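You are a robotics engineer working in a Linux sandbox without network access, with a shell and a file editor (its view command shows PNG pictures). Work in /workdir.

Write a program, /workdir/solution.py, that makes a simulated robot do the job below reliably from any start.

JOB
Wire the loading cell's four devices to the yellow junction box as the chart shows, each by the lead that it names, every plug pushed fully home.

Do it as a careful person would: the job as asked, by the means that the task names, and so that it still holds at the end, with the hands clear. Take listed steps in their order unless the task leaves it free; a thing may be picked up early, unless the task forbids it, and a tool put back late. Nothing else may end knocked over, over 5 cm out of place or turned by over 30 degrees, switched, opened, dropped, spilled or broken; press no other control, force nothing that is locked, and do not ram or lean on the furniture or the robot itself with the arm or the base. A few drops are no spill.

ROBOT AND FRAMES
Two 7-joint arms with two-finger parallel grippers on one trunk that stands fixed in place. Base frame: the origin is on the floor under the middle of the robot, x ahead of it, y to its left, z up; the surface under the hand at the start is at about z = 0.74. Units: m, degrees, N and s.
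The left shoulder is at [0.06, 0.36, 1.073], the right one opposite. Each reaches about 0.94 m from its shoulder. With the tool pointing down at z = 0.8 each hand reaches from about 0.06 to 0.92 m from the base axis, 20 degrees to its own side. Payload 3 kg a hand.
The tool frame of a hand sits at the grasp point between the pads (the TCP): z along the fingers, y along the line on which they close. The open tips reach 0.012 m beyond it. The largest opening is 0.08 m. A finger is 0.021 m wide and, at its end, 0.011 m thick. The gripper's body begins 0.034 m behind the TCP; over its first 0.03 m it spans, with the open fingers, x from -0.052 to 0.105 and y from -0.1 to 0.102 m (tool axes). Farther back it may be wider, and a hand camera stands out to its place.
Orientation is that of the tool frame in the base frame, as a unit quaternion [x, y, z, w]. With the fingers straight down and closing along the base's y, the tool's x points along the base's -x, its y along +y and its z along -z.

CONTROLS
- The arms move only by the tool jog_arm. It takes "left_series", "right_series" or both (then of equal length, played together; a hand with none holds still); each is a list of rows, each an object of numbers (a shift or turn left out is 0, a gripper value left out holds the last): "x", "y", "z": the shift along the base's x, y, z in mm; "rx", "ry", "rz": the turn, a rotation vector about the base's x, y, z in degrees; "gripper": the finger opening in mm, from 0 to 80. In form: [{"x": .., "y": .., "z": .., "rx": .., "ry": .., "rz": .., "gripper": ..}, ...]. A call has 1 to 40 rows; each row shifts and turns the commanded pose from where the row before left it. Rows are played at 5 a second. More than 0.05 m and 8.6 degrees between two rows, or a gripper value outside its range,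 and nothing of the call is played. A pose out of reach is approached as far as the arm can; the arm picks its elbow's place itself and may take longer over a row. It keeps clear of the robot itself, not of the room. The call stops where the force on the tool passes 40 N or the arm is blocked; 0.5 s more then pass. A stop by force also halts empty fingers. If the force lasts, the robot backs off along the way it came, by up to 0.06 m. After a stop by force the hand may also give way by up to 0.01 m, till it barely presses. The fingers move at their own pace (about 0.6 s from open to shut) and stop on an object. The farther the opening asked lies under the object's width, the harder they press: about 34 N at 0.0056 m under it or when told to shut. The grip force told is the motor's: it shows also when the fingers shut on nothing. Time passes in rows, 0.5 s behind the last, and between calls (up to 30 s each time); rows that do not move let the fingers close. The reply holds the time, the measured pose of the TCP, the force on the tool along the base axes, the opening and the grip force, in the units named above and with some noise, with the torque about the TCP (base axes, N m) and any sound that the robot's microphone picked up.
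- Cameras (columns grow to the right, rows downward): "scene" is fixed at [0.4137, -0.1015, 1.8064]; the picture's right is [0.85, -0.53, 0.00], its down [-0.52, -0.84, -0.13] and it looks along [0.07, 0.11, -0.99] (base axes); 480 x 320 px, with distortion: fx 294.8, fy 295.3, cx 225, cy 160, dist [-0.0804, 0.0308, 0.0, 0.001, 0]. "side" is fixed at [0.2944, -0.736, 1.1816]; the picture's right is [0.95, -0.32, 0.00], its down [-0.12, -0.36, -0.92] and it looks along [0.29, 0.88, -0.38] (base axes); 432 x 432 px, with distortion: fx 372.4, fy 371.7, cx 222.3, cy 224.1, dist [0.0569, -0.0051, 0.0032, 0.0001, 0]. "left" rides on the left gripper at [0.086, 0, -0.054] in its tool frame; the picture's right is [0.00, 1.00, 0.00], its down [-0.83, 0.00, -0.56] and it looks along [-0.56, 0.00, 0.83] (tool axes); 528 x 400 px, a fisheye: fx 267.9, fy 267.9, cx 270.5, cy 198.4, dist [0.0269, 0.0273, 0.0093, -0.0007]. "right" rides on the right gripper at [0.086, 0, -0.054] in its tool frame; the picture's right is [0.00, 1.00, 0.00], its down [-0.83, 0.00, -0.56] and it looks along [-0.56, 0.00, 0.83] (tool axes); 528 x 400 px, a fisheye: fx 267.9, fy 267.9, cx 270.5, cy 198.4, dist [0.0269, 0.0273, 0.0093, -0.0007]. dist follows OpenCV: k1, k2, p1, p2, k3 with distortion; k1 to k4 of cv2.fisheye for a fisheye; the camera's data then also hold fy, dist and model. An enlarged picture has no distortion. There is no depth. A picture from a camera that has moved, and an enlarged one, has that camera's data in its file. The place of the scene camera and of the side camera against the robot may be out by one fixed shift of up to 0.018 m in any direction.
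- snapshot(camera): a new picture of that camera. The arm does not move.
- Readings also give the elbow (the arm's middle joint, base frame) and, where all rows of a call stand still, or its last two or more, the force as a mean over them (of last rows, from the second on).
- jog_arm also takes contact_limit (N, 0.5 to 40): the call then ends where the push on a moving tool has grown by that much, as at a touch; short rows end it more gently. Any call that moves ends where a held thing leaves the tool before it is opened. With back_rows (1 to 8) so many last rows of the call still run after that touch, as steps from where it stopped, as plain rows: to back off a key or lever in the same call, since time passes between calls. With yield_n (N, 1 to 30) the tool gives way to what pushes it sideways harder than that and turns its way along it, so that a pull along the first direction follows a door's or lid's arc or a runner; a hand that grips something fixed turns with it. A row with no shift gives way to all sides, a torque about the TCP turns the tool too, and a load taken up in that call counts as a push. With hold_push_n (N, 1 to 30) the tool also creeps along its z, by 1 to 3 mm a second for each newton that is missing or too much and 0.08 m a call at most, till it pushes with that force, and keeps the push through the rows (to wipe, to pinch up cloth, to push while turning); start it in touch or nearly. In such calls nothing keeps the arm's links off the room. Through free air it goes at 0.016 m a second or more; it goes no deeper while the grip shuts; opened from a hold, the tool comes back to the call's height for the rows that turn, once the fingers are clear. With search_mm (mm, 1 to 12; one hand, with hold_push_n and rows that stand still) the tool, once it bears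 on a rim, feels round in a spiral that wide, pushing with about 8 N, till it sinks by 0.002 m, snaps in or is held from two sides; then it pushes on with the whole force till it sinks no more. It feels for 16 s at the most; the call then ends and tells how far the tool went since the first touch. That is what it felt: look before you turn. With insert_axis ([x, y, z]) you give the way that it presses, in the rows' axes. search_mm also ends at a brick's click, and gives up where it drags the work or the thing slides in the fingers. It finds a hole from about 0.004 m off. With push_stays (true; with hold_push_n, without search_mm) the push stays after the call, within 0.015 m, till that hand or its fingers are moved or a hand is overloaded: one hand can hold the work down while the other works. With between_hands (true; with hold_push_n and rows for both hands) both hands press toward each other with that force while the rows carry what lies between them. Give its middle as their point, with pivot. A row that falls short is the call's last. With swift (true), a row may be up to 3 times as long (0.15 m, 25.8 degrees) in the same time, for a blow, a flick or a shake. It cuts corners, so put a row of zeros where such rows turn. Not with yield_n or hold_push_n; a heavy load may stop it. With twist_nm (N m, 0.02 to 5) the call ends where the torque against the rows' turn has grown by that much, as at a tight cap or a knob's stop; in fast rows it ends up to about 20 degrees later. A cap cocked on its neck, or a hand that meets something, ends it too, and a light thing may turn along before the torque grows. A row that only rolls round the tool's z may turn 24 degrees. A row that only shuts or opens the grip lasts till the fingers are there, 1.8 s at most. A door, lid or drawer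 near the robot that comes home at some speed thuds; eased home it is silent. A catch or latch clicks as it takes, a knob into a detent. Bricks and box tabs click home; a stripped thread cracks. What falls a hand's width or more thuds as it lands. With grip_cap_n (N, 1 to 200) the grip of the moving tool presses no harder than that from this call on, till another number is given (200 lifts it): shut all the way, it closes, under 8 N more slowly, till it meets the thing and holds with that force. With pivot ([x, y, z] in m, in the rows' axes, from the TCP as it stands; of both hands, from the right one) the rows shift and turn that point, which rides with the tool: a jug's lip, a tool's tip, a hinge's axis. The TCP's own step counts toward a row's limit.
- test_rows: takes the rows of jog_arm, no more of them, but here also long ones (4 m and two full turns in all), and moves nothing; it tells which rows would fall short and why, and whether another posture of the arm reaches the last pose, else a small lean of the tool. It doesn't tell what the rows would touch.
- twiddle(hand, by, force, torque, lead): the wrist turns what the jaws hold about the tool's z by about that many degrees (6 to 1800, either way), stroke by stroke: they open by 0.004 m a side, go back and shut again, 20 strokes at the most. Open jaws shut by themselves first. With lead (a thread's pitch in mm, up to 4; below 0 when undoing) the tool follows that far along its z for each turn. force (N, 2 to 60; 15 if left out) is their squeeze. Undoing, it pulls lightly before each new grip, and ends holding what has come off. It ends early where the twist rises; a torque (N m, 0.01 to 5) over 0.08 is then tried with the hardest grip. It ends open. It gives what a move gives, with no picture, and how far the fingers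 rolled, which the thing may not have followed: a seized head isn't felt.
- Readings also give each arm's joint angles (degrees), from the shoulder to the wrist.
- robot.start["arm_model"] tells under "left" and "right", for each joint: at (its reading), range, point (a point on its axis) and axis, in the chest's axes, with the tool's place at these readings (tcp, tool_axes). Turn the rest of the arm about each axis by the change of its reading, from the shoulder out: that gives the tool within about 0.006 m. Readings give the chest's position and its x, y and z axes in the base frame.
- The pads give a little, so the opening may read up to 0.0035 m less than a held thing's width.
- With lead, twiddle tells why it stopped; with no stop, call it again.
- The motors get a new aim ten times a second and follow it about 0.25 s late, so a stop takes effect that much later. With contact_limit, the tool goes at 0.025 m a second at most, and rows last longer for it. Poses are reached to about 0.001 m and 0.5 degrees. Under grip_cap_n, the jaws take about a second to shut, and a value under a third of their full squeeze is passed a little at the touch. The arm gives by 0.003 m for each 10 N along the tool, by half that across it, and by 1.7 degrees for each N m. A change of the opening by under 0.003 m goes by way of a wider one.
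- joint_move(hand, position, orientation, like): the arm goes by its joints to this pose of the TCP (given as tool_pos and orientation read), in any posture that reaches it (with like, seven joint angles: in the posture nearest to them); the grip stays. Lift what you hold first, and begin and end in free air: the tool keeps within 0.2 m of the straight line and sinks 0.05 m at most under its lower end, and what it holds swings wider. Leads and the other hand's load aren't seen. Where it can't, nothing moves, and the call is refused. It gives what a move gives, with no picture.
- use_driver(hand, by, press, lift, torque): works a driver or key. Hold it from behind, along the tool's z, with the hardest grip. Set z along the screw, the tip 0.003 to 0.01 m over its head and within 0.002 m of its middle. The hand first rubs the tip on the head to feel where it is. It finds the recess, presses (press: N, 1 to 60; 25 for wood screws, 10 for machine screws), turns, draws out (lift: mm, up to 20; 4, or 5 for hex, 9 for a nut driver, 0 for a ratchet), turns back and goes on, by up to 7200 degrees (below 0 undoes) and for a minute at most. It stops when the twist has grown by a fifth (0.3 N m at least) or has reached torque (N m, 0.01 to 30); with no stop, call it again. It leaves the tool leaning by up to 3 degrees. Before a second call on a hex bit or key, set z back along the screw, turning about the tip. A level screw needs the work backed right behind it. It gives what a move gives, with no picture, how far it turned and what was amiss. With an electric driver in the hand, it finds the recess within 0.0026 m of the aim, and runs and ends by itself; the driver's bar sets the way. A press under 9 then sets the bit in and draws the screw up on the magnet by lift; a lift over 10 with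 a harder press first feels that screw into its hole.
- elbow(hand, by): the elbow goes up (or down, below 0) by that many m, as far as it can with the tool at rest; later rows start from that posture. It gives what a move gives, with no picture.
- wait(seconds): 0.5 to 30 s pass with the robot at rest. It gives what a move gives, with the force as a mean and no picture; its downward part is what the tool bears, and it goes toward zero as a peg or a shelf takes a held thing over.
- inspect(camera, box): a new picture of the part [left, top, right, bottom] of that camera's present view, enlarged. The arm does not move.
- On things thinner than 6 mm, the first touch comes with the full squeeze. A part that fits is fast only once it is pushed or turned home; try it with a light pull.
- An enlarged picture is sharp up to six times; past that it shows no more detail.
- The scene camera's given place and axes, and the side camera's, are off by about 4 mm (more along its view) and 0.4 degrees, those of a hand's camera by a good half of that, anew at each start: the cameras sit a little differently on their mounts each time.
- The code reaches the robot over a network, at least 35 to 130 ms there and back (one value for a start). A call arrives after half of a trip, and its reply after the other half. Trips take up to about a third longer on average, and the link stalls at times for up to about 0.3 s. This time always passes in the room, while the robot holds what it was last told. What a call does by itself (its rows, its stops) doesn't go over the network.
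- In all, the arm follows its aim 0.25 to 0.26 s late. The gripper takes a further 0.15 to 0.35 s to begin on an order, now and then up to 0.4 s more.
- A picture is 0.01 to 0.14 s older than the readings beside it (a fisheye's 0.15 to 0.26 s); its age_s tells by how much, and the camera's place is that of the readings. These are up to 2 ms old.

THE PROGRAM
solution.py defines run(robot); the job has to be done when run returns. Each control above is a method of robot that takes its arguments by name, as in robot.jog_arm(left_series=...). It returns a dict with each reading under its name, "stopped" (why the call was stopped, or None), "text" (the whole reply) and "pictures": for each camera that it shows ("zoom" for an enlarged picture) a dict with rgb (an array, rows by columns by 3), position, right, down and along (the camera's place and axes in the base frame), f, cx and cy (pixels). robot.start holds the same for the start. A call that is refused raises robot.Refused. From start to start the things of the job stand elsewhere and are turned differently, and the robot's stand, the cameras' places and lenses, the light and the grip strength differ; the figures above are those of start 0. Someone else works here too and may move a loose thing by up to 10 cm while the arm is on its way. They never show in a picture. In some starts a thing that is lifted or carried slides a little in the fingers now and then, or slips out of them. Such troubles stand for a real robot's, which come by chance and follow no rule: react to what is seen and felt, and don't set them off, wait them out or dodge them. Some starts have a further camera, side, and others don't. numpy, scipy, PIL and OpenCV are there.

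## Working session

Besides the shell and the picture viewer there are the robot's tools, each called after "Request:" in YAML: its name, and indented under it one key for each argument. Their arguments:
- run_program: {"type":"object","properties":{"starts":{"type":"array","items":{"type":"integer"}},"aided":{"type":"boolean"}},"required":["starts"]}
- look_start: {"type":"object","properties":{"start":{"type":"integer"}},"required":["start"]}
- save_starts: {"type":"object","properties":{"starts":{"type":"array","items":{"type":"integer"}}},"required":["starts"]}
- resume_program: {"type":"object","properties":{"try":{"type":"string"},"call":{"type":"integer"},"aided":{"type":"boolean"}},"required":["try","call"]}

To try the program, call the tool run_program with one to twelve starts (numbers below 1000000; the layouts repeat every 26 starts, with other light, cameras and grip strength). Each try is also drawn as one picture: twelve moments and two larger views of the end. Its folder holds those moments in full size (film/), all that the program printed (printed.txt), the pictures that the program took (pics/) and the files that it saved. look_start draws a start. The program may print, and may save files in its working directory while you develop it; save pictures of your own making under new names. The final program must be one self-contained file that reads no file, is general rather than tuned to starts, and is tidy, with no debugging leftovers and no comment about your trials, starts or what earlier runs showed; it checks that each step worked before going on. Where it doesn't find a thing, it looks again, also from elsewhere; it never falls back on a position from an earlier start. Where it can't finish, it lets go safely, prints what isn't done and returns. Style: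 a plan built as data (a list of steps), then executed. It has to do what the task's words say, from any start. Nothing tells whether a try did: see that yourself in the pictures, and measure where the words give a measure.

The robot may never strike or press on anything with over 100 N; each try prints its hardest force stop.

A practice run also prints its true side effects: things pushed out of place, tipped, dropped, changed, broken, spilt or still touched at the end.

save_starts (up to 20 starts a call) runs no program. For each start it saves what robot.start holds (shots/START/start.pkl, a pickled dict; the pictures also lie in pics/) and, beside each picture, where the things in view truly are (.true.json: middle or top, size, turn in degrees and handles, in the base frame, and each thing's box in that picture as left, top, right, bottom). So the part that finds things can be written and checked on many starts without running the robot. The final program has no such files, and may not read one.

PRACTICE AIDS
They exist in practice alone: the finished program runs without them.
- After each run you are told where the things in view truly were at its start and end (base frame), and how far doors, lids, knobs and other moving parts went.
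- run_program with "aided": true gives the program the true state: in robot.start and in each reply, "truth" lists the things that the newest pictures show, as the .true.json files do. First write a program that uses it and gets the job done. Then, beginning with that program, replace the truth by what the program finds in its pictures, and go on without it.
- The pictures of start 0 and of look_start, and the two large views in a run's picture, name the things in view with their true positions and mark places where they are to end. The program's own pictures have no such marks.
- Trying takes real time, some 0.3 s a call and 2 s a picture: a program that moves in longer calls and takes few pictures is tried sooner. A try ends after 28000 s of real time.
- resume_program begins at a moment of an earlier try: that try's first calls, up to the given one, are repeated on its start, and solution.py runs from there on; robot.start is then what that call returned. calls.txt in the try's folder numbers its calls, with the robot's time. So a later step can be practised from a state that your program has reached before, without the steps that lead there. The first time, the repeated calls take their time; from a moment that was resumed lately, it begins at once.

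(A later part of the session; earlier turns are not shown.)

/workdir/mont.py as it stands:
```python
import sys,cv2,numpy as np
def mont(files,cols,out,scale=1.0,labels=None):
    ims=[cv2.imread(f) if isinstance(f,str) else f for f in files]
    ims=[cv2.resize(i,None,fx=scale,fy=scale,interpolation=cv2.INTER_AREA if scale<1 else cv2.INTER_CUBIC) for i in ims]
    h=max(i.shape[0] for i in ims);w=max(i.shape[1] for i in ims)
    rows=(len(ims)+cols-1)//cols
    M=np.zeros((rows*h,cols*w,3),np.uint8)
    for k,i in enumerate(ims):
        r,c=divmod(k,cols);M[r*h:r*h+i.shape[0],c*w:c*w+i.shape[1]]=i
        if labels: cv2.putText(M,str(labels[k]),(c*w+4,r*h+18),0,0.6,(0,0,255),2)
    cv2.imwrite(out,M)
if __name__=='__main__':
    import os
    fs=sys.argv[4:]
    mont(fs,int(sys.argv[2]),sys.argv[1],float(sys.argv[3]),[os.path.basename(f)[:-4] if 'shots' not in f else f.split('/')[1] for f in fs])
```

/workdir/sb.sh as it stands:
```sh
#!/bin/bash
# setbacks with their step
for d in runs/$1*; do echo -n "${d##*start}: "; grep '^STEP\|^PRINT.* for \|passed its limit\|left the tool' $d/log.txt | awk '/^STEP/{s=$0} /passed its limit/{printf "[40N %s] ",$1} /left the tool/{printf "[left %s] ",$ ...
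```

```bash
cd /workdir && cat src/a_head.py src/m_arm.py src/n_holds.py
```

```text
"""Wires the loading cell's four devices to the junction box as the wiring chart shows.

The hand cameras find the sockets, read the chart and map the leads. The job is then laid out as a list of
steps, one for each plug, and each step picks its plug, lines it up by sight, pushes it home and checks it.
Lengths are in m and angles in degrees unless a name says otherwise.
"""
import copy
import functools
import itertools
from dataclasses import dataclass

import cv2
import numpy as np
from scipy import ndimage
from scipy.optimize import least_squares
from scipy.spatial.transform import Rotation

HANDS = {"left": 1, "right": -1}
UP = np.array([0.0, 0.0, 1.0])
TABLE_Z = 0.74
FINGER_THICKNESS = 0.011

SOCKET_Z = TABLE_Z + 0.042
DISC_R = 0.0097
HOLE_R = 0.00325
PORT_PITCH = 0.042
PORTS = 6

# A plug's radius by the distance behind its nose: nut, barrel, shoulder and tail.
PROFILE = [(0.0, 0.0075), (0.010, 0.0075), (0.032, 0.0075), (0.034, 0.0062), (0.044, 0.0034)]
NUT_LENGTH, PLUG_LENGTH, PIN_LENGTH = 0.010, 0.044, 0.010
CABLE_R, CABLE_LENGTH = 0.0022, 0.40
LIE_Z = TABLE_Z + 0.0075

# Body colours as a share of a light grey beside them, in red, green and blue.
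PAINTS = {"yellow": (1.15, 0.92, 0.12), "red": (1.0, 0.22, 0.2), "blue": (0.2, 0.42, 1.0),
          "green": (0.2, 0.7, 0.3), "black": (0.22, 0.22, 0.22), "grey": (0.7, 0.7, 0.72)}
DEVICES = {"blue": "pocket sensor", "red": "door switch", "grey": "gripper valve", "black": "signal beacon"}
LEADS = ("blue", "green", "yellow", "black")


class Setback(Exception):
    """A step did not work out; the message says how."""


def unit(v):
    v = np.asarray(v, float)
    return v / np.linalg.norm(v, axis=-1, keepdims=True)


def heading(yaw, pitch=0.0):
    """The unit vector with this bearing and this rise."""
    a, b = np.radians(yaw), np.radians(pitch)
    return np.array([np.cos(a) * np.cos(b), np.sin(a) * np.cos(b), np.sin(b)])


def bearing(v):
    return float(np.degrees(np.arctan2(v[1], v[0])))


def rise(v):
    return float(np.degrees(np.arctan2(v[2], np.hypot(v[0], v[1]))))


def apart(a, b):
    """The distance over the table between two places."""
    return float(np.hypot(a[0] - b[0], a[1] - b[1]))


def wrap(angle):
    return (angle + 180.0) % 360.0 - 180.0


def stance(yaw=0.0, lean=0.0):
    """The tool pointing down with its camera facing along yaw, and leaning back by lean."""
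    return Rotation.from_euler("yz", [180.0 - lean, yaw], degrees=True)


def paint_of(ratio, names):
    """The name of the paint nearest to a colour that is given as a share of light grey."""
    def feature(c):
        c = np.asarray(c, float) + 0.05
        return np.r_[3.0 * c / c.sum(), 0.6 * np.log(c.max())]
    return min(names, key=lambda n: np.linalg.norm(feature(ratio) - feature(PAINTS[n])))


# ---------------------------------------------------------------- arms

ELBOW_OUT = (75.0, 55.0, -55.0, 125.0, 60.0, 40.0, 50.0)


class Arm:
    """One arm with its camera. Rows are steps from its aim: the pose last asked, or the one where it came to rest."""

    def __init__(self, robot, side):
        self.robot, self.side = robot, side
        self.reply = robot.start
        self.aim, self.aim_turn = self.place, self.turn
        self.mount = np.zeros(6)
        self.held = None
        self.lens = robot.start["pictures"][side]
        camera = View(self.lens)
        self.eye = self.turn.inv().apply(camera.place - self.place)
        self.eye_axes = self.turn.inv().as_matrix() @ camera.axes
        model = robot.start["arm_model"][side]
        shoulder, elbow, wrist = (np.array(model["point"][k]) for k in (0, 3, 5))
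        self.shoulder = shoulder + robot.start["chest position"]
        self.length = np.linalg.norm(elbow - shoulder) + np.linalg.norm(wrist - elbow)
        self.wrist_offset = np.linalg.norm(wrist - model["tcp"])

    def read(self, name):
        return self.reply[f"{self.side}_{name}"]

    @property
    def place(self):
        return np.array(self.read("tool_pos"), float)

    @property
    def turn(self):
        return Rotation.from_quat(self.read("orientation"))

    def spare_reach(self, place, turn):
        """How much farther the wrist could go from the shoulder at this pose."""
        return self.length - np.linalg.norm(place - turn.apply([0, 0, self.wrist_offset]) - self.shoulder)

    def within_reach(self, place, turn):
        """The pose, drawn toward the shoulder as far as it has to be."""
        while self.spare_reach(place, turn) < 0.025:
            place = place + 0.005 * heading(bearing(self.shoulder - place))
        return place, turn

    def rows(self, poses, step):
        """Rows that lead through the poses, each a place and a turn, in steps no longer than this."""
        rows, place, turn, turn_step = [], self.aim, self.aim_turn, min(8.0, 400 * step)
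        for next_place, next_turn in poses:
            shift, swing = np.asarray(next_place) - place, (next_turn * turn.inv()).as_rotvec(degrees=True)
            count = int(np.ceil(max(np.linalg.norm(shift) / step, np.linalg.norm(swing) / turn_step, 1e-6)))
            values = np.r_[shift * 1000, swing] / count
            rows += [dict(zip(("x", "y", "z", "rx", "ry", "rz"), map(float, values))) for _ in range(count)]
            place, turn = np.asarray(next_place, float), next_turn
        return rows

    def take(self, reply, place, turn, rested):
        """Notes the reply to a move toward this pose and tells whether the tool got there."""
        self.reply = reply
        arrived = (not reply["stopped"] and np.linalg.norm(self.place - place) < 0.01
                   and (self.turn * turn.inv()).magnitude() < 0.06)
        self.aim, self.aim_turn = (np.array(place, float), turn) if arrived and not rested else (self.place, self.turn)
        return arrived

    def follow(self, poses, **options):
        return travel({self: poses}, **options)

    def move(self, place, turn=None, **options):
        return self.follow([(place, self.aim_turn if turn is None else turn)], **options)

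    def grip(self, opening):
        self.reply = self.robot.jog_arm(**{f"{self.side}_series": [{"gripper": opening * 1000}, {"x": 0.0}]})

    def set_elbow(self, drop=0.0):
        """Raises the elbow as far as it goes, then lowers it by this share of its height over the shoulder."""
        self.take(self.robot.elbow(hand=self.side, by=0.3), self.aim, self.aim_turn, True)
        if drop:
            by = -drop * max(self.read("elbow")[2] - self.shoulder[2], 0.1)
            self.take(self.robot.elbow(hand=self.side, by=float(by)), self.aim, self.aim_turn, True)

    def set_posture(self, place, turn, like):
        """Goes to a pose high in free air by the joints, in the posture that is nearest to these angles."""
        reply = self.robot.joint_move(hand=self.side, position=place.tolist(), orientation=turn.as_quat().tolist(),
                                      like=list(like))
        self.take(reply, place, turn, True)

    def straighten(self, place, turn):
        """Brings the arm back to its plain posture at this high pose, also if its joints are wound up."""
        joints = self.read("joint angles")
        if joints[5] < 0 or abs(joints[0]) > 120:
            self.set_posture(place, turn, self.robot.start[f"{self.side}_joint angles"])
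        elif abs(self.read("joint angles")[4]) > 15:
            self.set_elbow()

    def listen(self, sound):
        return sound in str(self.reply.get("heard"))

    def reaches(self, poses):
        rows = self.rows(poses, 0.04)[:40]
        return not any("fall short" in key for key in self.robot.test_rows(**{f"{self.side}_series": rows}))

    def viewpoint(self, target, distance, yaw, lean, off_axis=0.0):
        """The pose from which the camera has the target that far away, off_axis short of its middle."""
        turn = stance(yaw, lean)
        sight = self.eye_axes @ [0.0, -np.sin(np.radians(off_axis)), np.cos(np.radians(off_axis))]
        return np.asarray(target) - turn.apply(self.eye + sight * distance), turn

    def look(self, target, radius):
        """An enlarged picture of what lies within radius of the target."""
        axes = self.turn.as_matrix() @ self.eye_axes
        q = (np.asarray(target) - self.place - self.turn.apply(self.eye)) @ axes
        half = radius / np.linalg.norm(q) * (1 + (q[0] ** 2 + q[1] ** 2) / q[2] ** 2)
        corners = np.array([[[q[0] / q[2] + i * half, q[1] / q[2] + j * half, 1.0]] for i in (-1, 1) for j in (-1, 1)])
        lens = self.lens
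        matrix = np.array([[lens["f"], 0, lens["cx"]], [0, lens["fy"], lens["cy"]], [0, 0, 1.0]])
        uv = cv2.fisheye.projectPoints(corners, np.zeros(3), np.zeros(3), matrix, np.array(lens["dist"], float))[0]
        uv = np.clip(uv.reshape(2, 2, 2), 0, lens["rgb"].shape[1::-1])
        box = [uv[0, :, 0].max(), uv[:, 0, 1].max(), uv[1, :, 0].min(), uv[:, 1, 1].min()]
        reply = self.robot.inspect(camera=self.side, box=[int(round(v)) for v in box])
        return View(reply["pictures"]["zoom"], self.mount)


def travel(paths, opening=None, step=0.04, rest=0, **options):
    """Moves each arm through its poses, all at once, and rests for some rows; tells whether all arrived."""
    series = {arm: arm.rows(poses, step) for arm, poses in paths.items()}
    count = max(map(len, series.values())) + rest
    for rows in series.values():
        rows += [{"x": 0.0} for _ in range(count - len(rows))]
        if opening is not None:
            rows[0]["gripper"] = opening * 1000
    robot = next(iter(paths)).robot
    for k in range(0, count, 40):
        reply = robot.jog_arm(**{f"{arm.side}_series": rows[k:k + 40] for arm, rows in series.items()}, **options)
        if reply["stopped"]:
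            break
    return all([arm.take(reply, *poses[-1], rest > 0) for arm, poses in paths.items()])


# ---------------------------------------------------------------- ways to hold a plug

# How far behind a plug's nose the TCP stands, by the tool's lean. The more it leans, the more room a fixture has.
GRIP_BACK = {14: 0.026, 22: 0.0315}
RELEASE_OPENING = 0.022


def grip_height(lean):
    """The height of the TCP at which the fingertips' lowest corner is just off the table."""
    return TABLE_Z + 0.001 + 0.012 * np.cos(np.radians(lean)) + 0.0105 * np.sin(np.radians(lean))


def well_held(lead, lean):
    """A plug in the tool's frame, as a hold with this lean takes it off the table."""
    level = Plug(lead, np.array([GRIP_BACK[lean], 0, LIE_Z - grip_height(lean)]), heading(0))
    return level.moved(stance(0, lean).inv(), 0)


def strain(arm, place, turn):
    """The cost of a pose for how near it is to the end of the arm's reach; endless beyond that."""
    spare = arm.spare_reach(place, turn)
    return 10 * max(0.06 - spare, 0) if spare > 0.02 else np.inf


@dataclass
class Hold:
    """A grip on a plug or on the cable behind it. plug is how it will lie once the fingers have shut."""
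    arm: Arm
    plug: Plug
    back: float
    yaw: float
    lean: float
    opening: float
    cost: float
    crowd: dict = None

    def crowding(self, moved=frozenset()):
        """The cost of the leads that are in the way, unless they will have moved."""
        areas = [area for lead, area in self.crowd.items() if lead not in moved]
        return CROWD_COST * bool(areas) + 0.02 * sum(areas)

    @property
    def place(self):
        return np.r_[(self.plug.nose - self.back * self.plug.axis)[:2], grip_height(self.lean)]

    @property
    def turn(self):
        return stance(self.yaw, self.lean)

    @property
    def held(self):
        """The plug in the tool's frame."""
        return self.plug.moved(self.turn.inv(), -self.turn.inv().apply(self.place))

    @property
    def on_cable(self):
        return self.back > PLUG_LENGTH


def hold_at(arm, lead, spot, yaw, back, lean, opening, cost, reverse=False):
    plug = Plug(lead, np.r_[spot[:2], LIE_Z] + back * heading(yaw), heading(yaw))
    hold = Hold(arm, plug, back, wrap(yaw + 180 * reverse), lean, opening, cost)
    outward = HANDS[arm.side] * (hold.yaw - bearing(hold.place - arm.shoulder))
    hold.cost += strain(arm, hold.place, hold.turn) + 0.03 * max(abs(hold.yaw) - 90, 0) + 0.06 * max(outward - 95, 0)
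    return hold


def plug_holds(arm, plug):
    """Holds on the plug's barrel. Fingers that are twisted against the plug swing it round as they shut."""
    return [hold_at(arm, plug.lead, plug.nose - back * plug.axis, plug.yaw + twist, back, lean,
                    0.023 + 0.0004 * abs(twist), 0.05 * abs(twist))
            for lean, back in GRIP_BACK.items() for twist in (0, -10, 10, -20, 20) if plug.score > 0]


def cable_holds(arms, lead, spot, yaw, back, doubt):
    """Holds on a cable at a spot that lies so far behind its plug's nose, from either side."""
    return [hold_at(arm, lead, spot, yaw, back, lean, 0.016, 0.3 + 16 * back + doubt + reverse, reverse)
            for arm in arms for lean in (0, 20) for reverse in (False, True)]


@dataclass
class Way:
    """A stance in which an arm can push a plug into a socket, unless one of the blockers is wired."""
    arm: Arm
    lean: float
    roll: Rotation
    turn: Rotation
    blockers: set
    cost: float


def ways_into(socket, sockets, arms):
    """An arm gains reach by rolling its hand about the plug toward its own shoulder."""
    ways = []
    for arm, lean, angle in itertools.product(arms, GRIP_BACK, (0, 10, 19, 27)):
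        roll = Rotation.from_rotvec(-HANDS[arm.side] * angle * socket.axis, degrees=True)
        turn = roll * stance(socket.yaw, lean)
        place = socket.centre - turn.apply(well_held("", lean).nose)
        low = place - 0.03 * socket.axis - 0.01 * roll.apply(UP)
        cost = 0.01 * lean + 0.04 * angle + strain(arm, place, turn)
        if cost < np.inf and all(clearance(blocks_of(other, False), place, turn, RELEASE_OPENING) > 0.002 for other in sockets):
            blockers = {other.name for other in sockets if other is not socket and
                        min(clearance(blocks_of(other, True), p, turn, RELEASE_OPENING) for p in (place, low)) < 0.002}
            ways.append(Way(arm, lean, roll, turn, blockers, cost))
    return ways
```

```bash
cd /workdir && cat src/o_cell.py src/p_plan.py
```

```text
# ---------------------------------------------------------------- looking at the cell

# From where the hands look for the sockets: x, y to each one's own side, z and the lean.
LOOKOUTS = ((0.45, 0.21, 1.05, 20), (0.38, 0.28, 1.03, 25), (0.50, 0.15, 1.00, 15))
# From where the cameras map the table: back from the row of sockets, and aside from its middle.
OVERLOOKS = ((0.24, 0.26), (0.10, 0.16), (0.20, 0.46))


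class Cell:
    """The robot with what it has seen and done in the cell."""

    def __init__(self, robot):
        self.robot = robot
        self.arms = [Arm(robot, side) for side in HANDS]
        self.sockets, self.chart, self.ways = {}, {}, {}
        self.wired, self.unsure = set(), set()
        self.maps, self.loose, self.layers, self.table_edge = [], [], frozenset(), None
        self.misses, self.shifts = [], dict.fromkeys(LEADS, 0)

    @property
    def middle(self):
        """The middle of the box's row of ports."""
        return (self.sockets["port 1"].centre + self.sockets[f"port {PORTS}"].centre) / 2

    def blocks(self):
        return [block for name, socket in self.sockets.items() for block in blocks_of(socket, name in self.wired)]

    def open_sockets(self, lead):
        return [name for name in self.chart if self.chart[name] == lead and name not in self.wired]

    def ends(self, lead):
        """The lead's plugs as far as they are known, wired or loose."""
        wired = [self.sockets[name] for name in self.wired if self.chart[name] == lead]
        return [Plug(lead, s.centre, s.axis) for s in wired] + [plug for plug in self.loose if plug.lead == lead]

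    def park(self, arm):
        place = np.array([0.42, 0.48 * HANDS[arm.side], 1.05])
        if np.linalg.norm(arm.place - place) > 0.02:
            arm.move(place, stance())

    def go(self, arm, *poses, **options):
        """Moves one arm through free air, with the other out of its way."""
        for other in self.arms:
            if other is not arm:
                self.park(other)
        return arm.follow(poses, rest=2, **options)

    def survey(self):
        """Finds the sockets, reads the chart and works out how each socket can be reached."""
        views = []
        for x, y, z, lean in LOOKOUTS:
            travel({arm: [([x, y * HANDS[arm.side], z], stance(0, lean))] for arm in self.arms}, opening=0.08, rest=2)
            views += [(arm, arm.look(np.r_[arm.place[:2] + [0.25, 0], SOCKET_Z], 0.3)) for arm in self.arms]
            self.sockets = find_sockets([view for _, view in views])
            if len(self.sockets) == PORTS + len(DEVICES):
                break
        else:
            raise Setback("the junction box and the four devices were not all found")
        self.measure_sockets(views)
        self.read_chart()
        self.ways = {name: ways_into(self.sockets[name], self.sockets.values(), self.arms) for name in self.chart}

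    def measure_sockets(self, views):
        """Looks at the sockets from several sides, which also tells how each camera sits on its mount."""
        row = sorted(self.sockets.values(), key=lambda socket: socket.centre[1])
        for arm in self.arms:
            own = row[::-HANDS[arm.side]][:len(row) // 2]
            target = (own[0].centre + own[-1].centre) / 2
            for yaw, lean, distance in ((-30, 25, 0.3), (0, -5, 0.3), (30, 25, 0.3), (0, 22, 0.24)):
                self.go(arm, arm.within_reach(*arm.viewpoint(target, distance, yaw * HANDS[arm.side], lean, 3)))
                views.append((arm, arm.look(target, 0.18)))
        rims = [(arm, view, socket, trace_rim(view, socket, DISC_R)) for arm, view in views for socket in row
                if view.holds(socket.centre, 5)]
        mounts = adjust_sockets(self.sockets, [(arm.side, view, socket.name, view.project(rim[1]))
                                               for arm, view, socket, rim in rims if rim])
        for arm in self.arms:
            arm.mount = mounts[arm.side]

    def read_chart(self):
        """Looks at the chart from place after place, until two readings agree."""
        readings = []
        for aside, arm in itertools.product((0.0, 0.1, -0.1), self.arms[::-1]):
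            target = self.middle + [0.17, aside, 0.09]
            self.go(arm, arm.viewpoint(target, 0.54, -12 * HANDS[arm.side], 30, 4))
            self.chart = read_chart(arm.look(target, 0.36)) or {}
            if self.chart and self.chart in readings:
                return
            readings.append(self.chart)
        self.chart = {}
        raise Setback("the chart could not be read")

    def map_table(self, view, centre, radius, cell):
        near = self.table_edge or self.middle[0] - 0.42
        low, high = np.array(centre[:2]) - radius, np.array(centre[:2]) + radius
        low[0], high[0] = max(low[0], near), min(high[0], self.middle[0] + 0.08)
        return TableMap(view, low, high, cell, self.blocks())

    def map_at(self, place):
        """The map that shows this place from most nearly above."""
        return min(self.maps, key=lambda table: apart(table.view.place, place) - table.at(table.seen, [place])[0])

    def look_over(self):
        """Maps the table and lists the loose plugs, looking from more places while some are missing."""
        self.maps, turn = [], stance(0, -15)
        for back, aside in OVERLOOKS:
            eyes = {arm: np.r_[self.middle[:2] + [-back, aside * HANDS[arm.side]], TABLE_Z + 0.4] for arm in self.arms}
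            paths = {arm: [arm.within_reach(eye - turn.apply(arm.eye), turn)] for arm, eye in eyes.items()}
            travel(paths, opening=0.08, rest=2)
            for arm, eye in eyes.items():
                arm.straighten(*paths[arm][0])
                centre = np.array([self.middle[0] - 0.16, eye[1], TABLE_Z])
                self.maps.append(self.map_table(arm.look(centre, 0.35), centre, 0.4, 0.00125))
            self.table_edge = self.table_edge or max(table.places(table.seen)[:, 0].min() for table in self.maps)
            sightings = [Plug(p.lead, p.nose, p.axis, p.score - 0.5 * apart(p.nose, table.view.place))
                         for table in self.maps for p in table.plugs]
            self.loose = [plug for lead in LEADS for plug in
                          [p for p in distinct(sightings) if p.lead == lead][:len(self.open_sockets(lead))]]
            if len(self.loose) == len(self.chart) - len(self.wired):
                break
        for lead in set(self.chart.values()):
            if len(self.ends(lead)) < 2:
                self.loose += self.lost_end(lead)
        self.layers = self.find_layers()

    def courses(self, end, *further_maps):
        """Marks along a lead from this plug's nose on, as each map shows it; one map carries on where another ends."""
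        courses, count = [], round((PLUG_LENGTH + CABLE_LENGTH) / MARK_PITCH)
        for table in (*further_maps, *self.maps):
            barrel = end.nose - np.outer(np.arange(0, PLUG_LENGTH + 0.002, MARK_PITCH), end.axis)
            marks = [Mark(table, place, end.yaw + 180)
                     for place in table.view.on_plane(table.view.project(barrel), UP * LIE_Z, UP)]
            if table.view.holds(end.tail):
                marks += table.cable(end.lead, marks[-1], count - len(marks))
                for other in self.maps:
                    if other.shows(end.lead, marks[-1].place):
                        marks += other.cable(end.lead, marks[-1], count - len(marks))
                courses.append(marks)
        return courses

    def lost_end(self, lead):
        """A stand-in, with no score, for a plug that is not seen: it lies where the cable goes out of sight."""
        starts = self.ends(lead) or [Plug(lead, np.r_[spot, LIE_Z] + PLUG_LENGTH * heading(yaw), heading(yaw))
                                     for table in self.maps for yaw in (0, 90, 180, 270)
                                     for spot in spread_out(table.places(table.leads[lead]), 0.08)]
        marks = max((marks for start in starts for marks in self.courses(start)), key=len, default=[])
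        return [Plug(lead, mark.place + PLUG_LENGTH * heading(mark.yaw), heading(mark.yaw)) for mark in marks[18:][-1:]]

    def find_layers(self):
        """The pairs of leads of which the first lies over the second."""
        marks = {lead: [mark for end in self.ends(lead) for marks in self.courses(end) for mark in marks
                        if mark.table.at(mark.table.seen, [mark.place])[0]] for lead in LEADS}
        return frozenset((a, b) for a, b in itertools.permutations(LEADS, 2) if lies_over(marks[a], marks[b]) > 0)

    def look_closely(self, arm, plug):
        """A fine map round the plug and the plug as it lies now; its score is nought if it is not seen."""
        centre = (plug.middle + plug.tail) / 2
        place = np.array([min(centre[0] + 0.036, self.middle[0] - 0.01), centre[1], TABLE_Z + 0.17])
        self.go(arm, arm.within_reach(place, stance()), opening=0.08)
        table = self.map_table(arm.look(centre, 0.1), centre, 0.11, 0.0007)
        near = [p for p in table.plugs if p.lead == plug.lead and apart(p.middle, plug.middle) < 0.07]
        if not near:
            return table, Plug(plug.lead, plug.nose, plug.axis)
        rough = min(near, key=lambda p: apart(p.middle, plug.middle))
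        fitted = fit_lying(table.view, rough, 0.01)
        return table, fitted if fitted.score > 0.45 else rough

    def partner(self, plug):
        """The other plug of the lead that this loose one belongs to, if it is known."""
        ends = sorted(self.ends(plug.lead), key=lambda end: apart(end.nose, plug.nose) + end.raised)
        return ends[1] if len(ends) > 1 else None

    def usable(self, holds, table):
        """The holds that leave the hand room, with what the map shows to be in their way."""
        blocks = self.blocks()
        holds = [hold for hold in holds
                 if hold.cost < np.inf and clearance(blocks, hold.place, hold.turn, hold.opening) > 0.003]
        for hold in holds:
            hold.cost += MISS_COST * sum(apart(hold.place, place) < 0.008 and hold.arm in arms for place, arms in self.misses)
            hold.crowd = table.in_the_way(hold)
        return holds

    def plug_grips(self, plug, table):
        return self.usable([hold for arm in self.arms for hold in plug_holds(arm, plug)], table)

    def cable_grips(self, plug, table):
        """Holds on the cable behind the plug, which is followed from the plug and from the lead's other end."""
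        partner, whole = self.partner(plug), CABLE_LENGTH + 2 * PLUG_LENGTH
        spots = [(mark, mark.yaw + 180, k * MARK_PITCH, 0.0)
                 for marks in self.courses(plug, table) for k, mark in enumerate(marks)]
        spots += [(mark, mark.yaw, whole - k * MARK_PITCH, 2.0)
                  for marks in (self.courses(partner) if partner else ()) for k, mark in enumerate(marks)]
        return [hold for mark, yaw, back, doubt in spots[::2]
                if PLUG_LENGTH + 0.014 < back < 0.45 * whole and mark.table.shows(plug.lead, mark.place)
                for hold in self.usable(cable_holds(self.arms, plug.lead, mark.place, yaw, back,
                                                    doubt + 0.5 * (mark.table is not table)), mark.table)]

    def drawn_back(self, hold):
        """Where the hand gets to when it draws a cable back along itself, as far as there is room."""
        blocks, place = self.blocks(), hold.place
        for _ in range(int(min(hold.back, 0.09) / 0.01) if hold.on_cable else 0):
            further = place - 0.01 * hold.plug.axis
            if (further[0] > self.table_edge + 0.02 and strain(hold.arm, further, hold.turn) < np.inf
                    and clearance(blocks, further, hold.turn, RELEASE_OPENING) > 0.003):
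                place = further
        return place

    def free_spot(self, arm, plug, socket, held, turn, farthest=np.inf):
        """The cost of the best place to lay a plug that is bound for the socket, and the hand's place for it.

        The hand is not to go beyond x = farthest if it can be helped.
        """
        partner = self.partner(plug)
        anchor = partner.nose if partner else socket.centre
        ways = [way for way in self.ways[socket.name] if not way.blockers & self.wired]
        above = [end for lead in LEADS if (lead, plug.lead) in self.layers for end in self.ends(lead)]
        spots = [(np.inf, None)]
        for x, y in grid(self.middle[0] - np.arange(0.07, 0.23, 0.03), anchor[1] + np.arange(-0.27, 0.28, 0.02)):
            laid = Plug(plug.lead, np.array([x, y, LIE_Z]), turn.apply(held.axis))
            place = laid.nose - turn.apply(held.nose)
            onward = min((way.cost + strain(way.arm, laid.tail + 0.008 * UP, stance(0, way.lean)) for way in ways),
                         default=np.inf)
            swapped = (y - anchor[1]) * (plug.nose[1] - anchor[1]) < 0
            cost = (strain(arm, place, turn) + onward + unrest(abs(y - anchor[1])) + 2 * swapped
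                    + len(between(plug.nose, laid.nose, above)) + 20 * max(place[0] - farthest, 0)
                    + 30 * max(apart(laid.nose, anchor) - 0.28, 0)
                    + 3 * apart(laid.nose, plug.nose) + 2 * (apart(laid.nose, plug.nose) < 0.025))
            if cost < min(spot[0] for spot in spots) and place[0] > self.table_edge + 0.01:
                spots.append((cost + 40 * self.map_at(laid.middle).litter(laid), place))
        return min(spots, key=lambda spot: spot[0])


# ---------------------------------------------------------------- the plan

# Costs that steer the order of the work; a plain pick and push costs next to nothing.
SHIFT_COST, CROWD_COST, MISS_COST, TWIST_COST, TANGLE_COST = 4.0, 6.5, 5.0, 5.0, 6.0


@dataclass
class Step:
    action: str
    socket: str
    plug: Plug = None


def between(a, b, plugs):
    """The plugs that lie between two places, along the row of sockets."""
    return [plug for plug in plugs if (plug.nose[1] - a[1]) * (plug.nose[1] - b[1]) < 0]


def unrest(gap):
    """The cost of leaving a loose plug this far beside its lead's other one: it springs away or is dragged."""
    return 25 * max(0.1 - gap, 0) + 4 * max(gap - 0.24, 0)


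def trailing(other, plug, socket):
    """Roughly where a lead's other plug comes to lie when this one is taken to the socket."""
    side = 1 if other.nose[1] > plug.nose[1] else -1
    gap = np.clip(side * (other.nose[1] - socket.centre[1]), 0.12, 0.35)
    swing = max(gap - 0.13, 0) / 0.24
    return Plug(plug.lead, np.array([other.nose[0] - 0.04 * swing, socket.centre[1] + side * gap, LIE_Z]),
                heading(75 * side * swing))


def cable_course(a, b):
    """Roughly where the cable between two plugs comes to lie, as a curve of its length."""
    t, pull = np.linspace(0, 1, 60)[:, None], np.arange(0.02, 0.3, 0.01)[:, None, None]
    curves = ((1 - t) ** 3 * a.tail + 3 * t * (1 - t) ** 2 * (a.tail - pull * a.axis)
              + 3 * t ** 2 * (1 - t) * (b.tail - pull * b.axis) + t ** 3 * b.tail)
    lengths = np.linalg.norm(np.diff(curves, axis=1), axis=2).sum(1)
    return np.vstack([curves[np.abs(lengths - CABLE_LENGTH).argmin()], a.middle, b.middle])


def best_grip(holds, ways, wired, moved=frozenset()):
    """The cheapest hold and way that go together, after their cost."""
    return min(((way.cost + hold.cost + hold.crowding(moved), hold, way)
                for way in ways if not way.blockers & wired
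                for hold in holds if hold.arm is way.arm and hold.lean == way.lean),
               key=lambda option: option[0], default=(np.inf, None, None))


def shift_cost(cell, lead):
    return SHIFT_COST + 1.5 * cell.shifts[lead]


class Planner:
    """Finds the order of work that keeps the leads most out of each other's way.

    A stage of the work is the set of loose plugs that have been placed, each with the name of its socket,
    and the layers: the pairs of leads of which the first lies over the second.
    """

    def __init__(self, cell):
        self.cell = cell
        self.holds = {plug: cell.plug_grips(plug, cell.map_at(plug.middle)) for plug in cell.loose}
        self.spans = {lead: sorted(cell.sockets[name].centre[1] for name in cell.chart if cell.chart[name] == lead)
                      for lead in set(cell.chart.values())}

    @functools.cache
    def poses(self, lead, placed):
        """Where each of a lead's plugs is once these of them are placed."""
        poses = {end: end for end in self.cell.ends(lead)}
        for plug, name in placed:
            poses.update({end: trailing(end, plug, self.cell.sockets[name]) for end in poses if not poses[end].raised})
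            poses[plug] = Plug(lead, self.cell.sockets[name].centre, self.cell.sockets[name].axis)
        return poses

    @functools.cache
    def cover(self, pose, lead, placed):
        """How likely the lead is to lie across a plug in this pose."""
        ends = self.poses(lead, placed).values()
        distance = np.linalg.norm((cable_course(*ends) - pose.middle)[:, :2], axis=1).min() if len(ends) == 2 else 1
        return np.exp(-(distance / 0.035) ** 2)

    @functools.cache
    def handling(self, plug, name, wired, moved):
        return best_grip(self.holds[plug], self.cell.ways[name], wired, moved)[0]

    def urgency(self, plug, placed):
        """The cost of letting a plug wait. One that offers no hold has to be drawn out while its cable is free."""
        return 0.2 * bool(placed) + (0.0 if self.holds[plug] else 5 / (1 + self.cell.shifts[plug.lead]))

    @functools.cache
    def own_trouble(self, plug, name, placed):
        """The cost of what the move does to the lead itself: swapping its ends twists it into a loop."""
        poses, centre = self.poses(plug.lead, placed), self.cell.sockets[name].centre
        cost = apart(poses[plug].nose, centre)
        for other in (pose for end, pose in poses.items() if end is not plug and not pose.raised):
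            lie = other.nose[1] - poses[plug].nose[1]
            swapped = lie * (np.mean(self.spans[plug.lead]) - centre[1]) < 0
            cost += TWIST_COST * swapped * min(abs(lie) / 0.1, 1) + unrest(np.sign(lie) * (other.nose[1] - centre[1]))
        return cost

    @functools.cache
    def passing(self, plug, name, placed, lead, its_placed, under):
        """The cost of what the move does to another lead, and whether it leaves the plug's lead on top of that.

        A lead that crosses under another winds round it if it is carried over one of that lead's ends.
        """
        poses, others = self.poses(plug.lead, placed), self.poses(lead, its_placed).values()
        passed = between(poses[plug].nose, self.cell.sockets[name].centre, others)
        cost = sum(0.2 if end.raised else 0.4 for end in passed)
        cost += under * (bool(passed) + sum(0.5 for end in others if not end.raised))
        if under and passed and len(poses) == 2 and len(between(*(end.nose for end in poses.values()), others)) == 1:
            spans = self.spans[lead], self.spans[plug.lead]
            return cost + TANGLE_COST + 30 * max(max(map(min, spans)) - min(map(max, spans)), 0), False
        return cost, bool(passed)

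    @functools.cache
    def best(self, placed, layers):
        """The cost and the steps of the best way on from a stage."""
        cell, options = self.cell, []
        own = {lead: frozenset(pair for pair in placed if pair[0].lead == lead) for lead in self.spans}
        wired, moved = frozenset(cell.wired | {name for _, name in placed}), frozenset(p.lead for p, _ in placed)
        loose = [plug for plug in cell.loose if plug not in dict(placed)]
        for plug in loose:
            others = [lead for lead in self.spans if lead != plug.lead]
            pose = self.poses(plug.lead, own[plug.lead])[plug]
            covered = sum(self.cover(pose, lead, own[lead]) for lead in others if own[lead] or own[plug.lead])
            waiting = sum(self.urgency(other, own[other.lead]) for other in loose if other.lead != plug.lead)
            for name in (name for name in cell.open_sockets(plug.lead) if name not in wired):
                direct, shifted, after = self.handling(plug, name, wired, moved), shift_cost(cell, plug.lead), layers
                cost = min(direct + 3.5 * covered, shifted) + self.own_trouble(plug, name, own[plug.lead]) + waiting
                for lead in others:
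                    trouble, on_top = self.passing(plug, name, own[plug.lead], lead, own[lead], (lead, plug.lead) in layers)
                    cost += trouble
                    after = after - {(lead, plug.lead)} | {(plug.lead, lead)} if on_top else after
                steps = [Step("shift", name, plug)] * bool(direct > shifted) + [Step("connect", name, plug), Step("check", name)]
                later_cost, later_steps = self.best(placed | {(plug, name)}, after)
                options.append((cost + later_cost, steps + later_steps))
        return min(options, key=lambda option: option[0], default=(0.0, []))


def build_plan(cell):
    """All that is left to do, as things lie now. It ends with a last look at every plug."""
    if cell.unsure:
        return [Step("check", name) for name in cell.unsure]
    if len(cell.wired) < len(cell.chart):
        cell.look_over()
    else:
        cell.loose = []
    wiring = Planner(cell).best(frozenset(), cell.layers)[1]
    names = cell.wired | {step.socket for step in wiring}
    return wiring + [Step("check", name) for name in sorted(names, key=lambda name: cell.sockets[name].centre[1])]
```

```bash
cd /workdir && ./sb.sh 021 | cut -c1-170; cat st.sh f.sh
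```

```text
43: 
44: co 4 yel(-152,154 y-39 s0.89) #83 | cannot;co 4 yel(-117,141 y-33 s0.87) #143 | cannot;ch 6  #290 | not home;
45: 
46: co switch yel(-282,265 y-54 s0.67) #217 | did not go into switch;ch switch  #248 | there is no plug in switch;co switch yel(-52,263 y51 s0.73) #257 | cannot;sh switch
47: co 4 yel(-145,217 y-12 s0.91) #30 | cannot;co beacon gre(-190,-195 y-0 s0.69) #179 | has moved;co sensor bla(-127,192 y-4 s0.79) #310 | cannot;co sensor bla(-120,218 
48: co switch yel(-220,109 y0 s0.00) #216 | cannot;co switch yel(-220,-131 y-0 s0.76) #268 | cannot;ch 4  #289 | there is no plug in 4;
49: co 3 blu(-139,-225 y27 s0.92) #153 | cannot;co 6 gre(-118,-53 y30 s0.86) #159 | under;co 3 blu(-190,-183 y0 s0.72) #197 | cannot;co 3 blu(-181,-152 y33 s0.90) #228 | 
50: co 6 gre(-160,-96 y-0 s0.73) #102 | cannot;ch 6  #297 | not home;
51: co 6 gre(-100,-40 y-0 s0.75) #154 | cannot;sh 6 gre(-84,-45 y-21 s0.78) #160 | under;co 6 gre(-220,-48 y-0 s0.75) #197 | has moved;co 6 gre(-177,-96 y-9 s0.65) #312 |
#!/bin/bash
# steps of a run on few lines
grep '^STEP co\|^STEP sh\|^PRINT\|^=lay' runs/$1/log.txt | sed -E 's/STEP connect/C/; s/STEP shift/S/; s/PRINT [a-z]+ for [a-z]+ [a-z0-9]+: (the [a-z]+ (lead|plug))?/  !/; s/(signal|pocket|door|gripper|port) //; s/,z7//; s/ p-?0 s/ s/; s/=lay +/ >/; s/  +/ /g' | head -${2:-40} | tr '\n' ';' | fold -w 200; echo
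#!/bin/bash
# f.sh RUN FROM TO [width]
awk "/  #$2 /,/  #$3 /" runs/$1/log.txt | grep -v 'test_rows\|inspect\|elbow' | sed -E 's/ T=\[[^]]*\]//; s/ j=\[[^]]*\]//; s/jog_arm //; s/ t=[0-9.]+//; s/stopped in row ([0-9]+) \([a-z]+ hand\): the (force on the tool )?/STOP\1 /; s/; the commanded.*//; s/as much as was asked//; s/contact_limit/cl/' | cut -c1-${4:-140}
```

View /workdir/runs/021_start48/film.png

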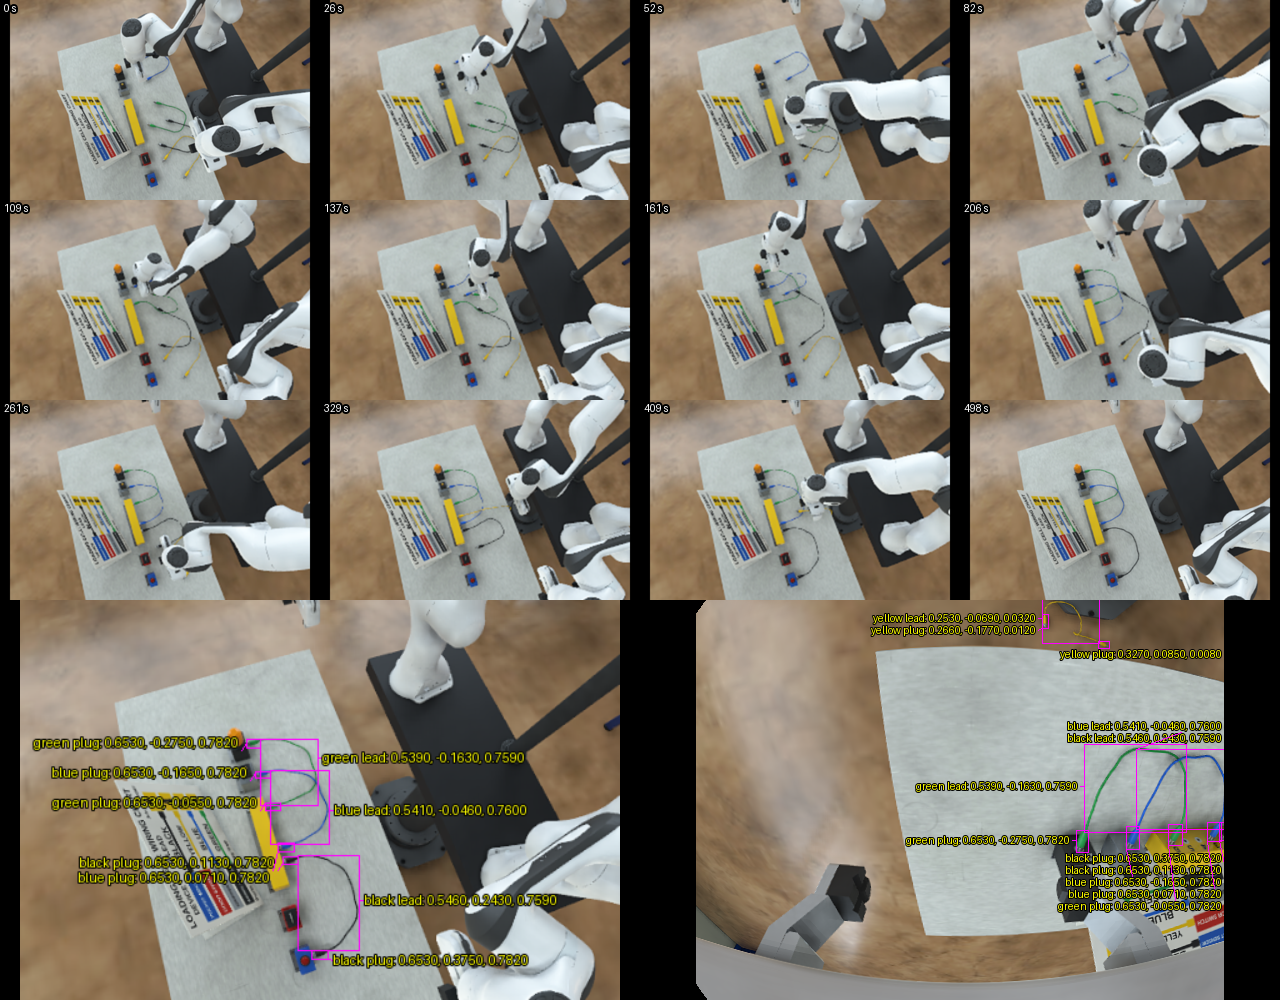

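```bash
cd /workdir && ./st.sh 021_start48 60; grep '^LOOSE\|^PLAN' runs/021_start48/log.txt | cut -c1-330; cat ov.py | head -40
```

```text
C 6 gre(-48,31 y-33 s0.83) #30;C valve blu(-85,-385 y12 s0.89) #56;C beacon gre(-133,-144 y-27 s0.89) #83;C 3 blu(-76,-154 y9 s0.89) #109;C 2 bla(-193,-138 y-54 s0.89) #135;C 4 yel(-66,256 y33 s0.90) 
#162;S switch yel(-318,67 y91 s0.00) #197; >[-280. 109. -30.];C switch yel(-220,109 y0 s0.00) #216; ! cannot be taken as it lies;C sensor bla(-54,175 y0 s0.81) #223;S switch yel(-125,-29 y-21 s0.83) #
250; >[-280. -131. -30.];C switch yel(-220,-131 y-0 s0.76) #268; ! cannot be taken as it lies; !there is no plug in 4;PRINT Not done: the yellow lead is not home in switch.;PRINT Not done: the yellow 
lead is not home in 4.;
LOOSE blu(-121,-243,z7 y15 p0 s0.93) blu(-86,-385,z7 y12 p0 s0.89) gre(-132,-87,z7 y-33 p0 s0.89) gre(-48,31,z7 y-33 p0 s0.83) yel(-148,375,z7 y33 p0 s0.92) yel(-67,255,z7 y33 p0 s0.90) bla(-73,162,z7 y-33 p0 s0.83) bla(-159,42,z7 y-30 p0 s0.81) LAYERS ['bla/yel', 'bla/gre']
PLAN gre3>6 bla4>2 yel26>4 bla16>sensor yel38>switch blu-24>3 blu-39>valve gre-9>beacon
LOOSE blu(-121,-243,z7 y15 p0 s0.93) blu(-85,-385,z7 y12 p0 s0.89) gre(-133,-143,z7 y-27 p0 s0.91) yel(-149,377,z7 y36 p0 s0.92) yel(-66,256,z7 y33 p0 s0.89) bla(-73,162,z7 y-30 p0 s0.85) bla(-132,-49,z7 y-48 p0 s0.82) LAYERS ['bla/yel', 'bla/gre']
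PLAN blu-38>valve gre-14>beacon bla-5>2 blu-24>3 yel26>4 bla16>sensor yel38>switch
LOOSE blu(-82,-148,z7 y6 p0 s0.90) gre(-133,-144,z7 y-27 p0 s0.89) yel(-147,376,z7 y33 p0 s0.91) yel(-66,256,z7 y33 p0 s0.91) bla(-74,163,z7 y-30 p0 s0.84) bla(-132,-51,z7 y-48 p0 s0.81) LAYERS ['bla/yel', 'bla/gre']
PLAN gre-14>beacon bla-5>2 yel26>4 bla16>sensor yel38>switch blu-15>3
LOOSE blu(-76,-154,z7 y9 p0 s0.89) yel(-147,375,z7 y33 p0 s0.91) yel(-66,255,z7 y33 p0 s0.89) bla(-154,-161,z7 y-48 p0 s0.85) bla(-72,170,z7 y18 p0 s0.84) LAYERS ['gre/blu', 'bla/gre']
PLAN blu-15>3 ! bla-16>2 yel26>4 bla17>sensor yel38>switch
LOOSE yel(-148,375,z7 y33 p0 s0.92) yel(-66,256,z7 y33 p0 s0.90) bla(-193,-138,z7 y-54 p0 s0.89) bla(-73,169,z7 y18 p0 s0.84) LAYERS ['blu/gre']
PLAN bla-14>2 yel26>4 bla17>sensor yel37>switch
LOOSE yel(-147,376,z7 y33 p0 s0.91) yel(-66,256,z7 y33 p0 s0.90) bla(-55,173,z7 y0 p0 s0.83) LAYERS ['yel/bla', 'blu/gre']
PLAN yel26>4 bla17>sensor yel38>switch
LOOSE bla(-56,173,z7 y-3 p0 s0.88) yel(-318,67,z7 y91 p0 s0.00) LAYERS ['yel/blu', 'blu/gre']
PLAN ! yel7>switch bla17>sensor
LOOSE yel(-125,-28,z7 y-21 p0 s0.83) bla(-54,175,z7 y0 p0 s0.81) LAYERS ['yel/blu', 'blu/gre']
PLAN bla18>sensor ! yel-3>switch
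LOOSE yel(-125,-29,z7 y-21 p0 s0.83) LAYERS ['yel/blu', 'blu/gre']
PLAN ! yel-3>switch
LOOSE  LAYERS ['blu/gre']
PLAN 
LOOSE  LAYERS ['blu/gre']
PLAN 
from core import *
import pickle,sys
from dbg2 import loadrun
from mont import mont
def topview(V,face,ymid,cell=0.002):
    xs=np.arange(face+0.12,face-0.36,-cell); ys=np.arange(ymid+0.6,ymid-0.6,-cell)
    P=np.stack(np.broadcast_arrays(xs[:,None],ys[None,:],LIE_Z),-1)
    im=np.zeros(P.shape,np.uint8)
    for v in V:
        ok=v.holds(P)&(np.sign(P[...,1]-ymid)==np.sign(v.place[1]-ymid))
        im[ok]=v.colours(P)[ok]
    return im[:,:,::-1].copy()
def overviews(d):
    C,M,S,V=loadrun(d); mid=(S['port 1'].centre+S['port 6'].centre)/2
    out=[]
    I=[i for i in range(len(C)) if C[i][0]=='inspect']; last=-99
    for i,j in zip(I,I[1:]):
        if i>10 and C[i][1]['camera']=='left' and C[j][1]['camera']=='right' and all(C[k][0] in('elbow','joint_move') for k in range(i+1,j)):
            if i-last>12: out.append((i,topview([V(i),V(j)],mid[0],mid[1])))
            last=i
    return out
if __name__=='__main__':
    ims=[];lab=[]
    sel=eval(sys.argv[1])
    for d in sys.argv[2:]:
        o=overviews(d)
        for k in (sel or range(len(o))):
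            if k<len(o): ims.append(o[k][1]); lab.append(d.split('start')[1]+':%d #%d'%(k,o[k][0]))
    mont(ims,3,'tmp/a.png',0.85,lab)
```

```bash
cd /workdir && ./st.sh 021_start46 60; grep '^LOOSE\|^PLAN' runs/021_start46/log.txt | cut -c1-330 | head -30
```

```text
C sensor bla(-79,72 y9 s0.83) #30;C 2 bla(-132,-65 y-81 s0.82) #56;C 3 blu(-143,-259 y30 s0.94) #82;C valve blu(-91,-334 y-63 s0.91) #109;C beacon gre(-38,-172 y12 s0.87) #135;S 6 gre(-85,-32 y-129 s0
.56) #162;C 6 gre(-51,10 y51 s0.71) #165;C 4 yel(-38,241 y0 s0.86) #190;C switch yel(-282,265 y-54 s0.67) #217; ! did not go into switch; >[-99. 209. -15.]; !there is no plug in switch;C switch yel(-5
2,263 y51 s0.73) #257; ! cannot be taken as it lies;S switch yel(-50,263 y48 s0.76) #263; ! has something under the fingers;S switch yel(-52,265 y51 s0.75) #281; >[-278. 169. -29.];C switch yel(-190,1
69 y0 s0.79) #299; ! has something under the fingers;S switch yel(-274,167 y-144 s0.79) #316; ! has something under the fingers;C switch yel(-274,166 y-141 s0.78) #334; ! has something under the finge
rs;S switch yel(-276,166 y-138 s0.79) #352; ! has something under the fingers;C switch yel(-260,172 y-132 s0.83) #370; ! has moved;C switch yel(-184,188 y36 s0.80) #387; ! has moved;C switch yel(-201,
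200 y48 s0.80) #404; ! has moved;C switch yel(-232,157 y-159 s0.79) #421; ! has moved;PRINT Not done: the yellow lead is not home in switch.;
LOOSE blu(-143,-260,z7 y30 p0 s0.94) blu(-71,-384,z7 y30 p0 s0.88) gre(-37,-175,z7 y9 p0 s0.87) gre(-62,-33,z7 y9 p0 s0.84) yel(-34,385,z7 y0 p0 s0.86) yel(-38,241,z7 y0 p0 s0.85) bla(-64,-66,z7 y3 p0 s0.84) bla(-79,72,z7 y9 p0 s0.83) LAYERS ['bla/gre']
PLAN bla7>sensor yel24>4 ! bla-7>2 yel39>switch blu-26>3 blu-38>valve gre-17>beacon gre-3>6
LOOSE blu(-142,-260,z7 y30 p0 s0.94) blu(-71,-384,z7 y30 p0 s0.89) gre(-37,-173,z7 y12 p0 s0.88) gre(-69,0,z7 y15 p0 s0.83) yel(-35,383,z7 y-3 p0 s0.85) yel(-38,241,z7 y0 p0 s0.85) bla(-132,-65,z7 y-81 p0 s0.82) LAYERS ['bla/gre', 'bla/yel']
PLAN bla-6>2 blu-26>3 blu-38>valve gre-17>beacon gre0>6 yel24>4 yel38>switch
LOOSE blu(-143,-259,z7 y30 p0 s0.94) blu(-70,-386,z7 y27 p0 s0.88) gre(-38,-172,z7 y12 p0 s0.87) gre(-67,2,z7 y18 p0 s0.82) yel(-38,241,z7 y0 p0 s0.88) yel(-34,385,z7 y0 p0 s0.86) LAYERS ['bla/yel']
PLAN blu-26>3 blu-39>valve gre-17>beacon gre0>6 yel24>4 yel39>switch
LOOSE blu(-91,-334,z7 y-63 p0 s0.91) gre(-38,-173,z7 y12 p0 s0.87) gre(-67,1,z7 y18 p0 s0.83) yel(-38,241,z7 y0 p0 s0.87) yel(-36,383,z7 y-3 p0 s0.86) LAYERS ['blu/gre', 'bla/yel']
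PLAN blu-33>valve gre-17>beacon gre0>6 yel24>4 yel38>switch
LOOSE gre(-38,-172,z7 y12 p0 s0.87) gre(-67,1,z7 y18 p0 s0.83) yel(-38,240,z7 y-3 p0 s0.87) yel(-34,386,z7 y0 p0 s0.85) LAYERS ['blu/gre', 'bla/yel']
PLAN gre-17>beacon gre0>6 yel24>4 yel39>switch
LOOSE gre(-85,-32,z7 y-129 p0 s0.56) yel(-38,241,z7 y0 p0 s0.87) yel(-36,383,z7 y-3 p0 s0.85) LAYERS ['gre/blu', 'bla/yel']
PLAN ! gre-3>6 yel24>4 yel38>switch
LOOSE yel(-38,241,z7 y0 p0 s0.86) yel(-35,386,z7 y0 p0 s0.86) LAYERS ['gre/blu', 'bla/yel']
PLAN yel24>4 yel39>switch
LOOSE yel(-282,265,z7 y-54 p0 s0.67) LAYERS ['gre/blu', 'yel/blu', 'bla/yel']
PLAN yel26>switch
LOOSE yel(-282,265,z7 y-54 p0 s0.67) LAYERS ['gre/blu', 'yel/blu', 'bla/yel']
PLAN 
LOOSE yel(-52,263,z7 y51 p0 s0.73) LAYERS ['gre/blu', 'yel/bla', 'yel/blu']
PLAN yel26>switch
LOOSE yel(-50,263,z7 y48 p0 s0.76) LAYERS ['gre/blu', 'yel/blu', 'bla/yel']
PLAN ! yel26>switch
LOOSE yel(-52,265,z7 y51 p0 s0.75) LAYERS ['gre/blu', 'yel/bla', 'yel/blu']
PLAN ! yel26>switch
LOOSE yel(-274,167,z7 y-144 p0 s0.79) LAYERS ['gre/blu', 'yel/bla', 'yel/blu']
PLAN ! yel17>switch
LOOSE yel(-274,166,z7 y-141 p0 s0.78) LAYERS ['gre/blu', 'yel/bla', 'yel/blu']
PLAN yel17>switch
LOOSE yel(-276,166,z7 y-138 p0 s0.79) LAYERS ['gre/blu', 'yel/bla', 'yel/blu']
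PLAN ! yel17>switch
```

```bash
cd /workdir && python3 ov.py "[0,1,2,3,4,5,6,7,8,9]" runs/021_start48 && cp tmp/a.png tmp/b.png && python3 ov.py "[0,1,2,6,7,8,9,10,11]" runs/021_start46
```

```text
(no output)
```

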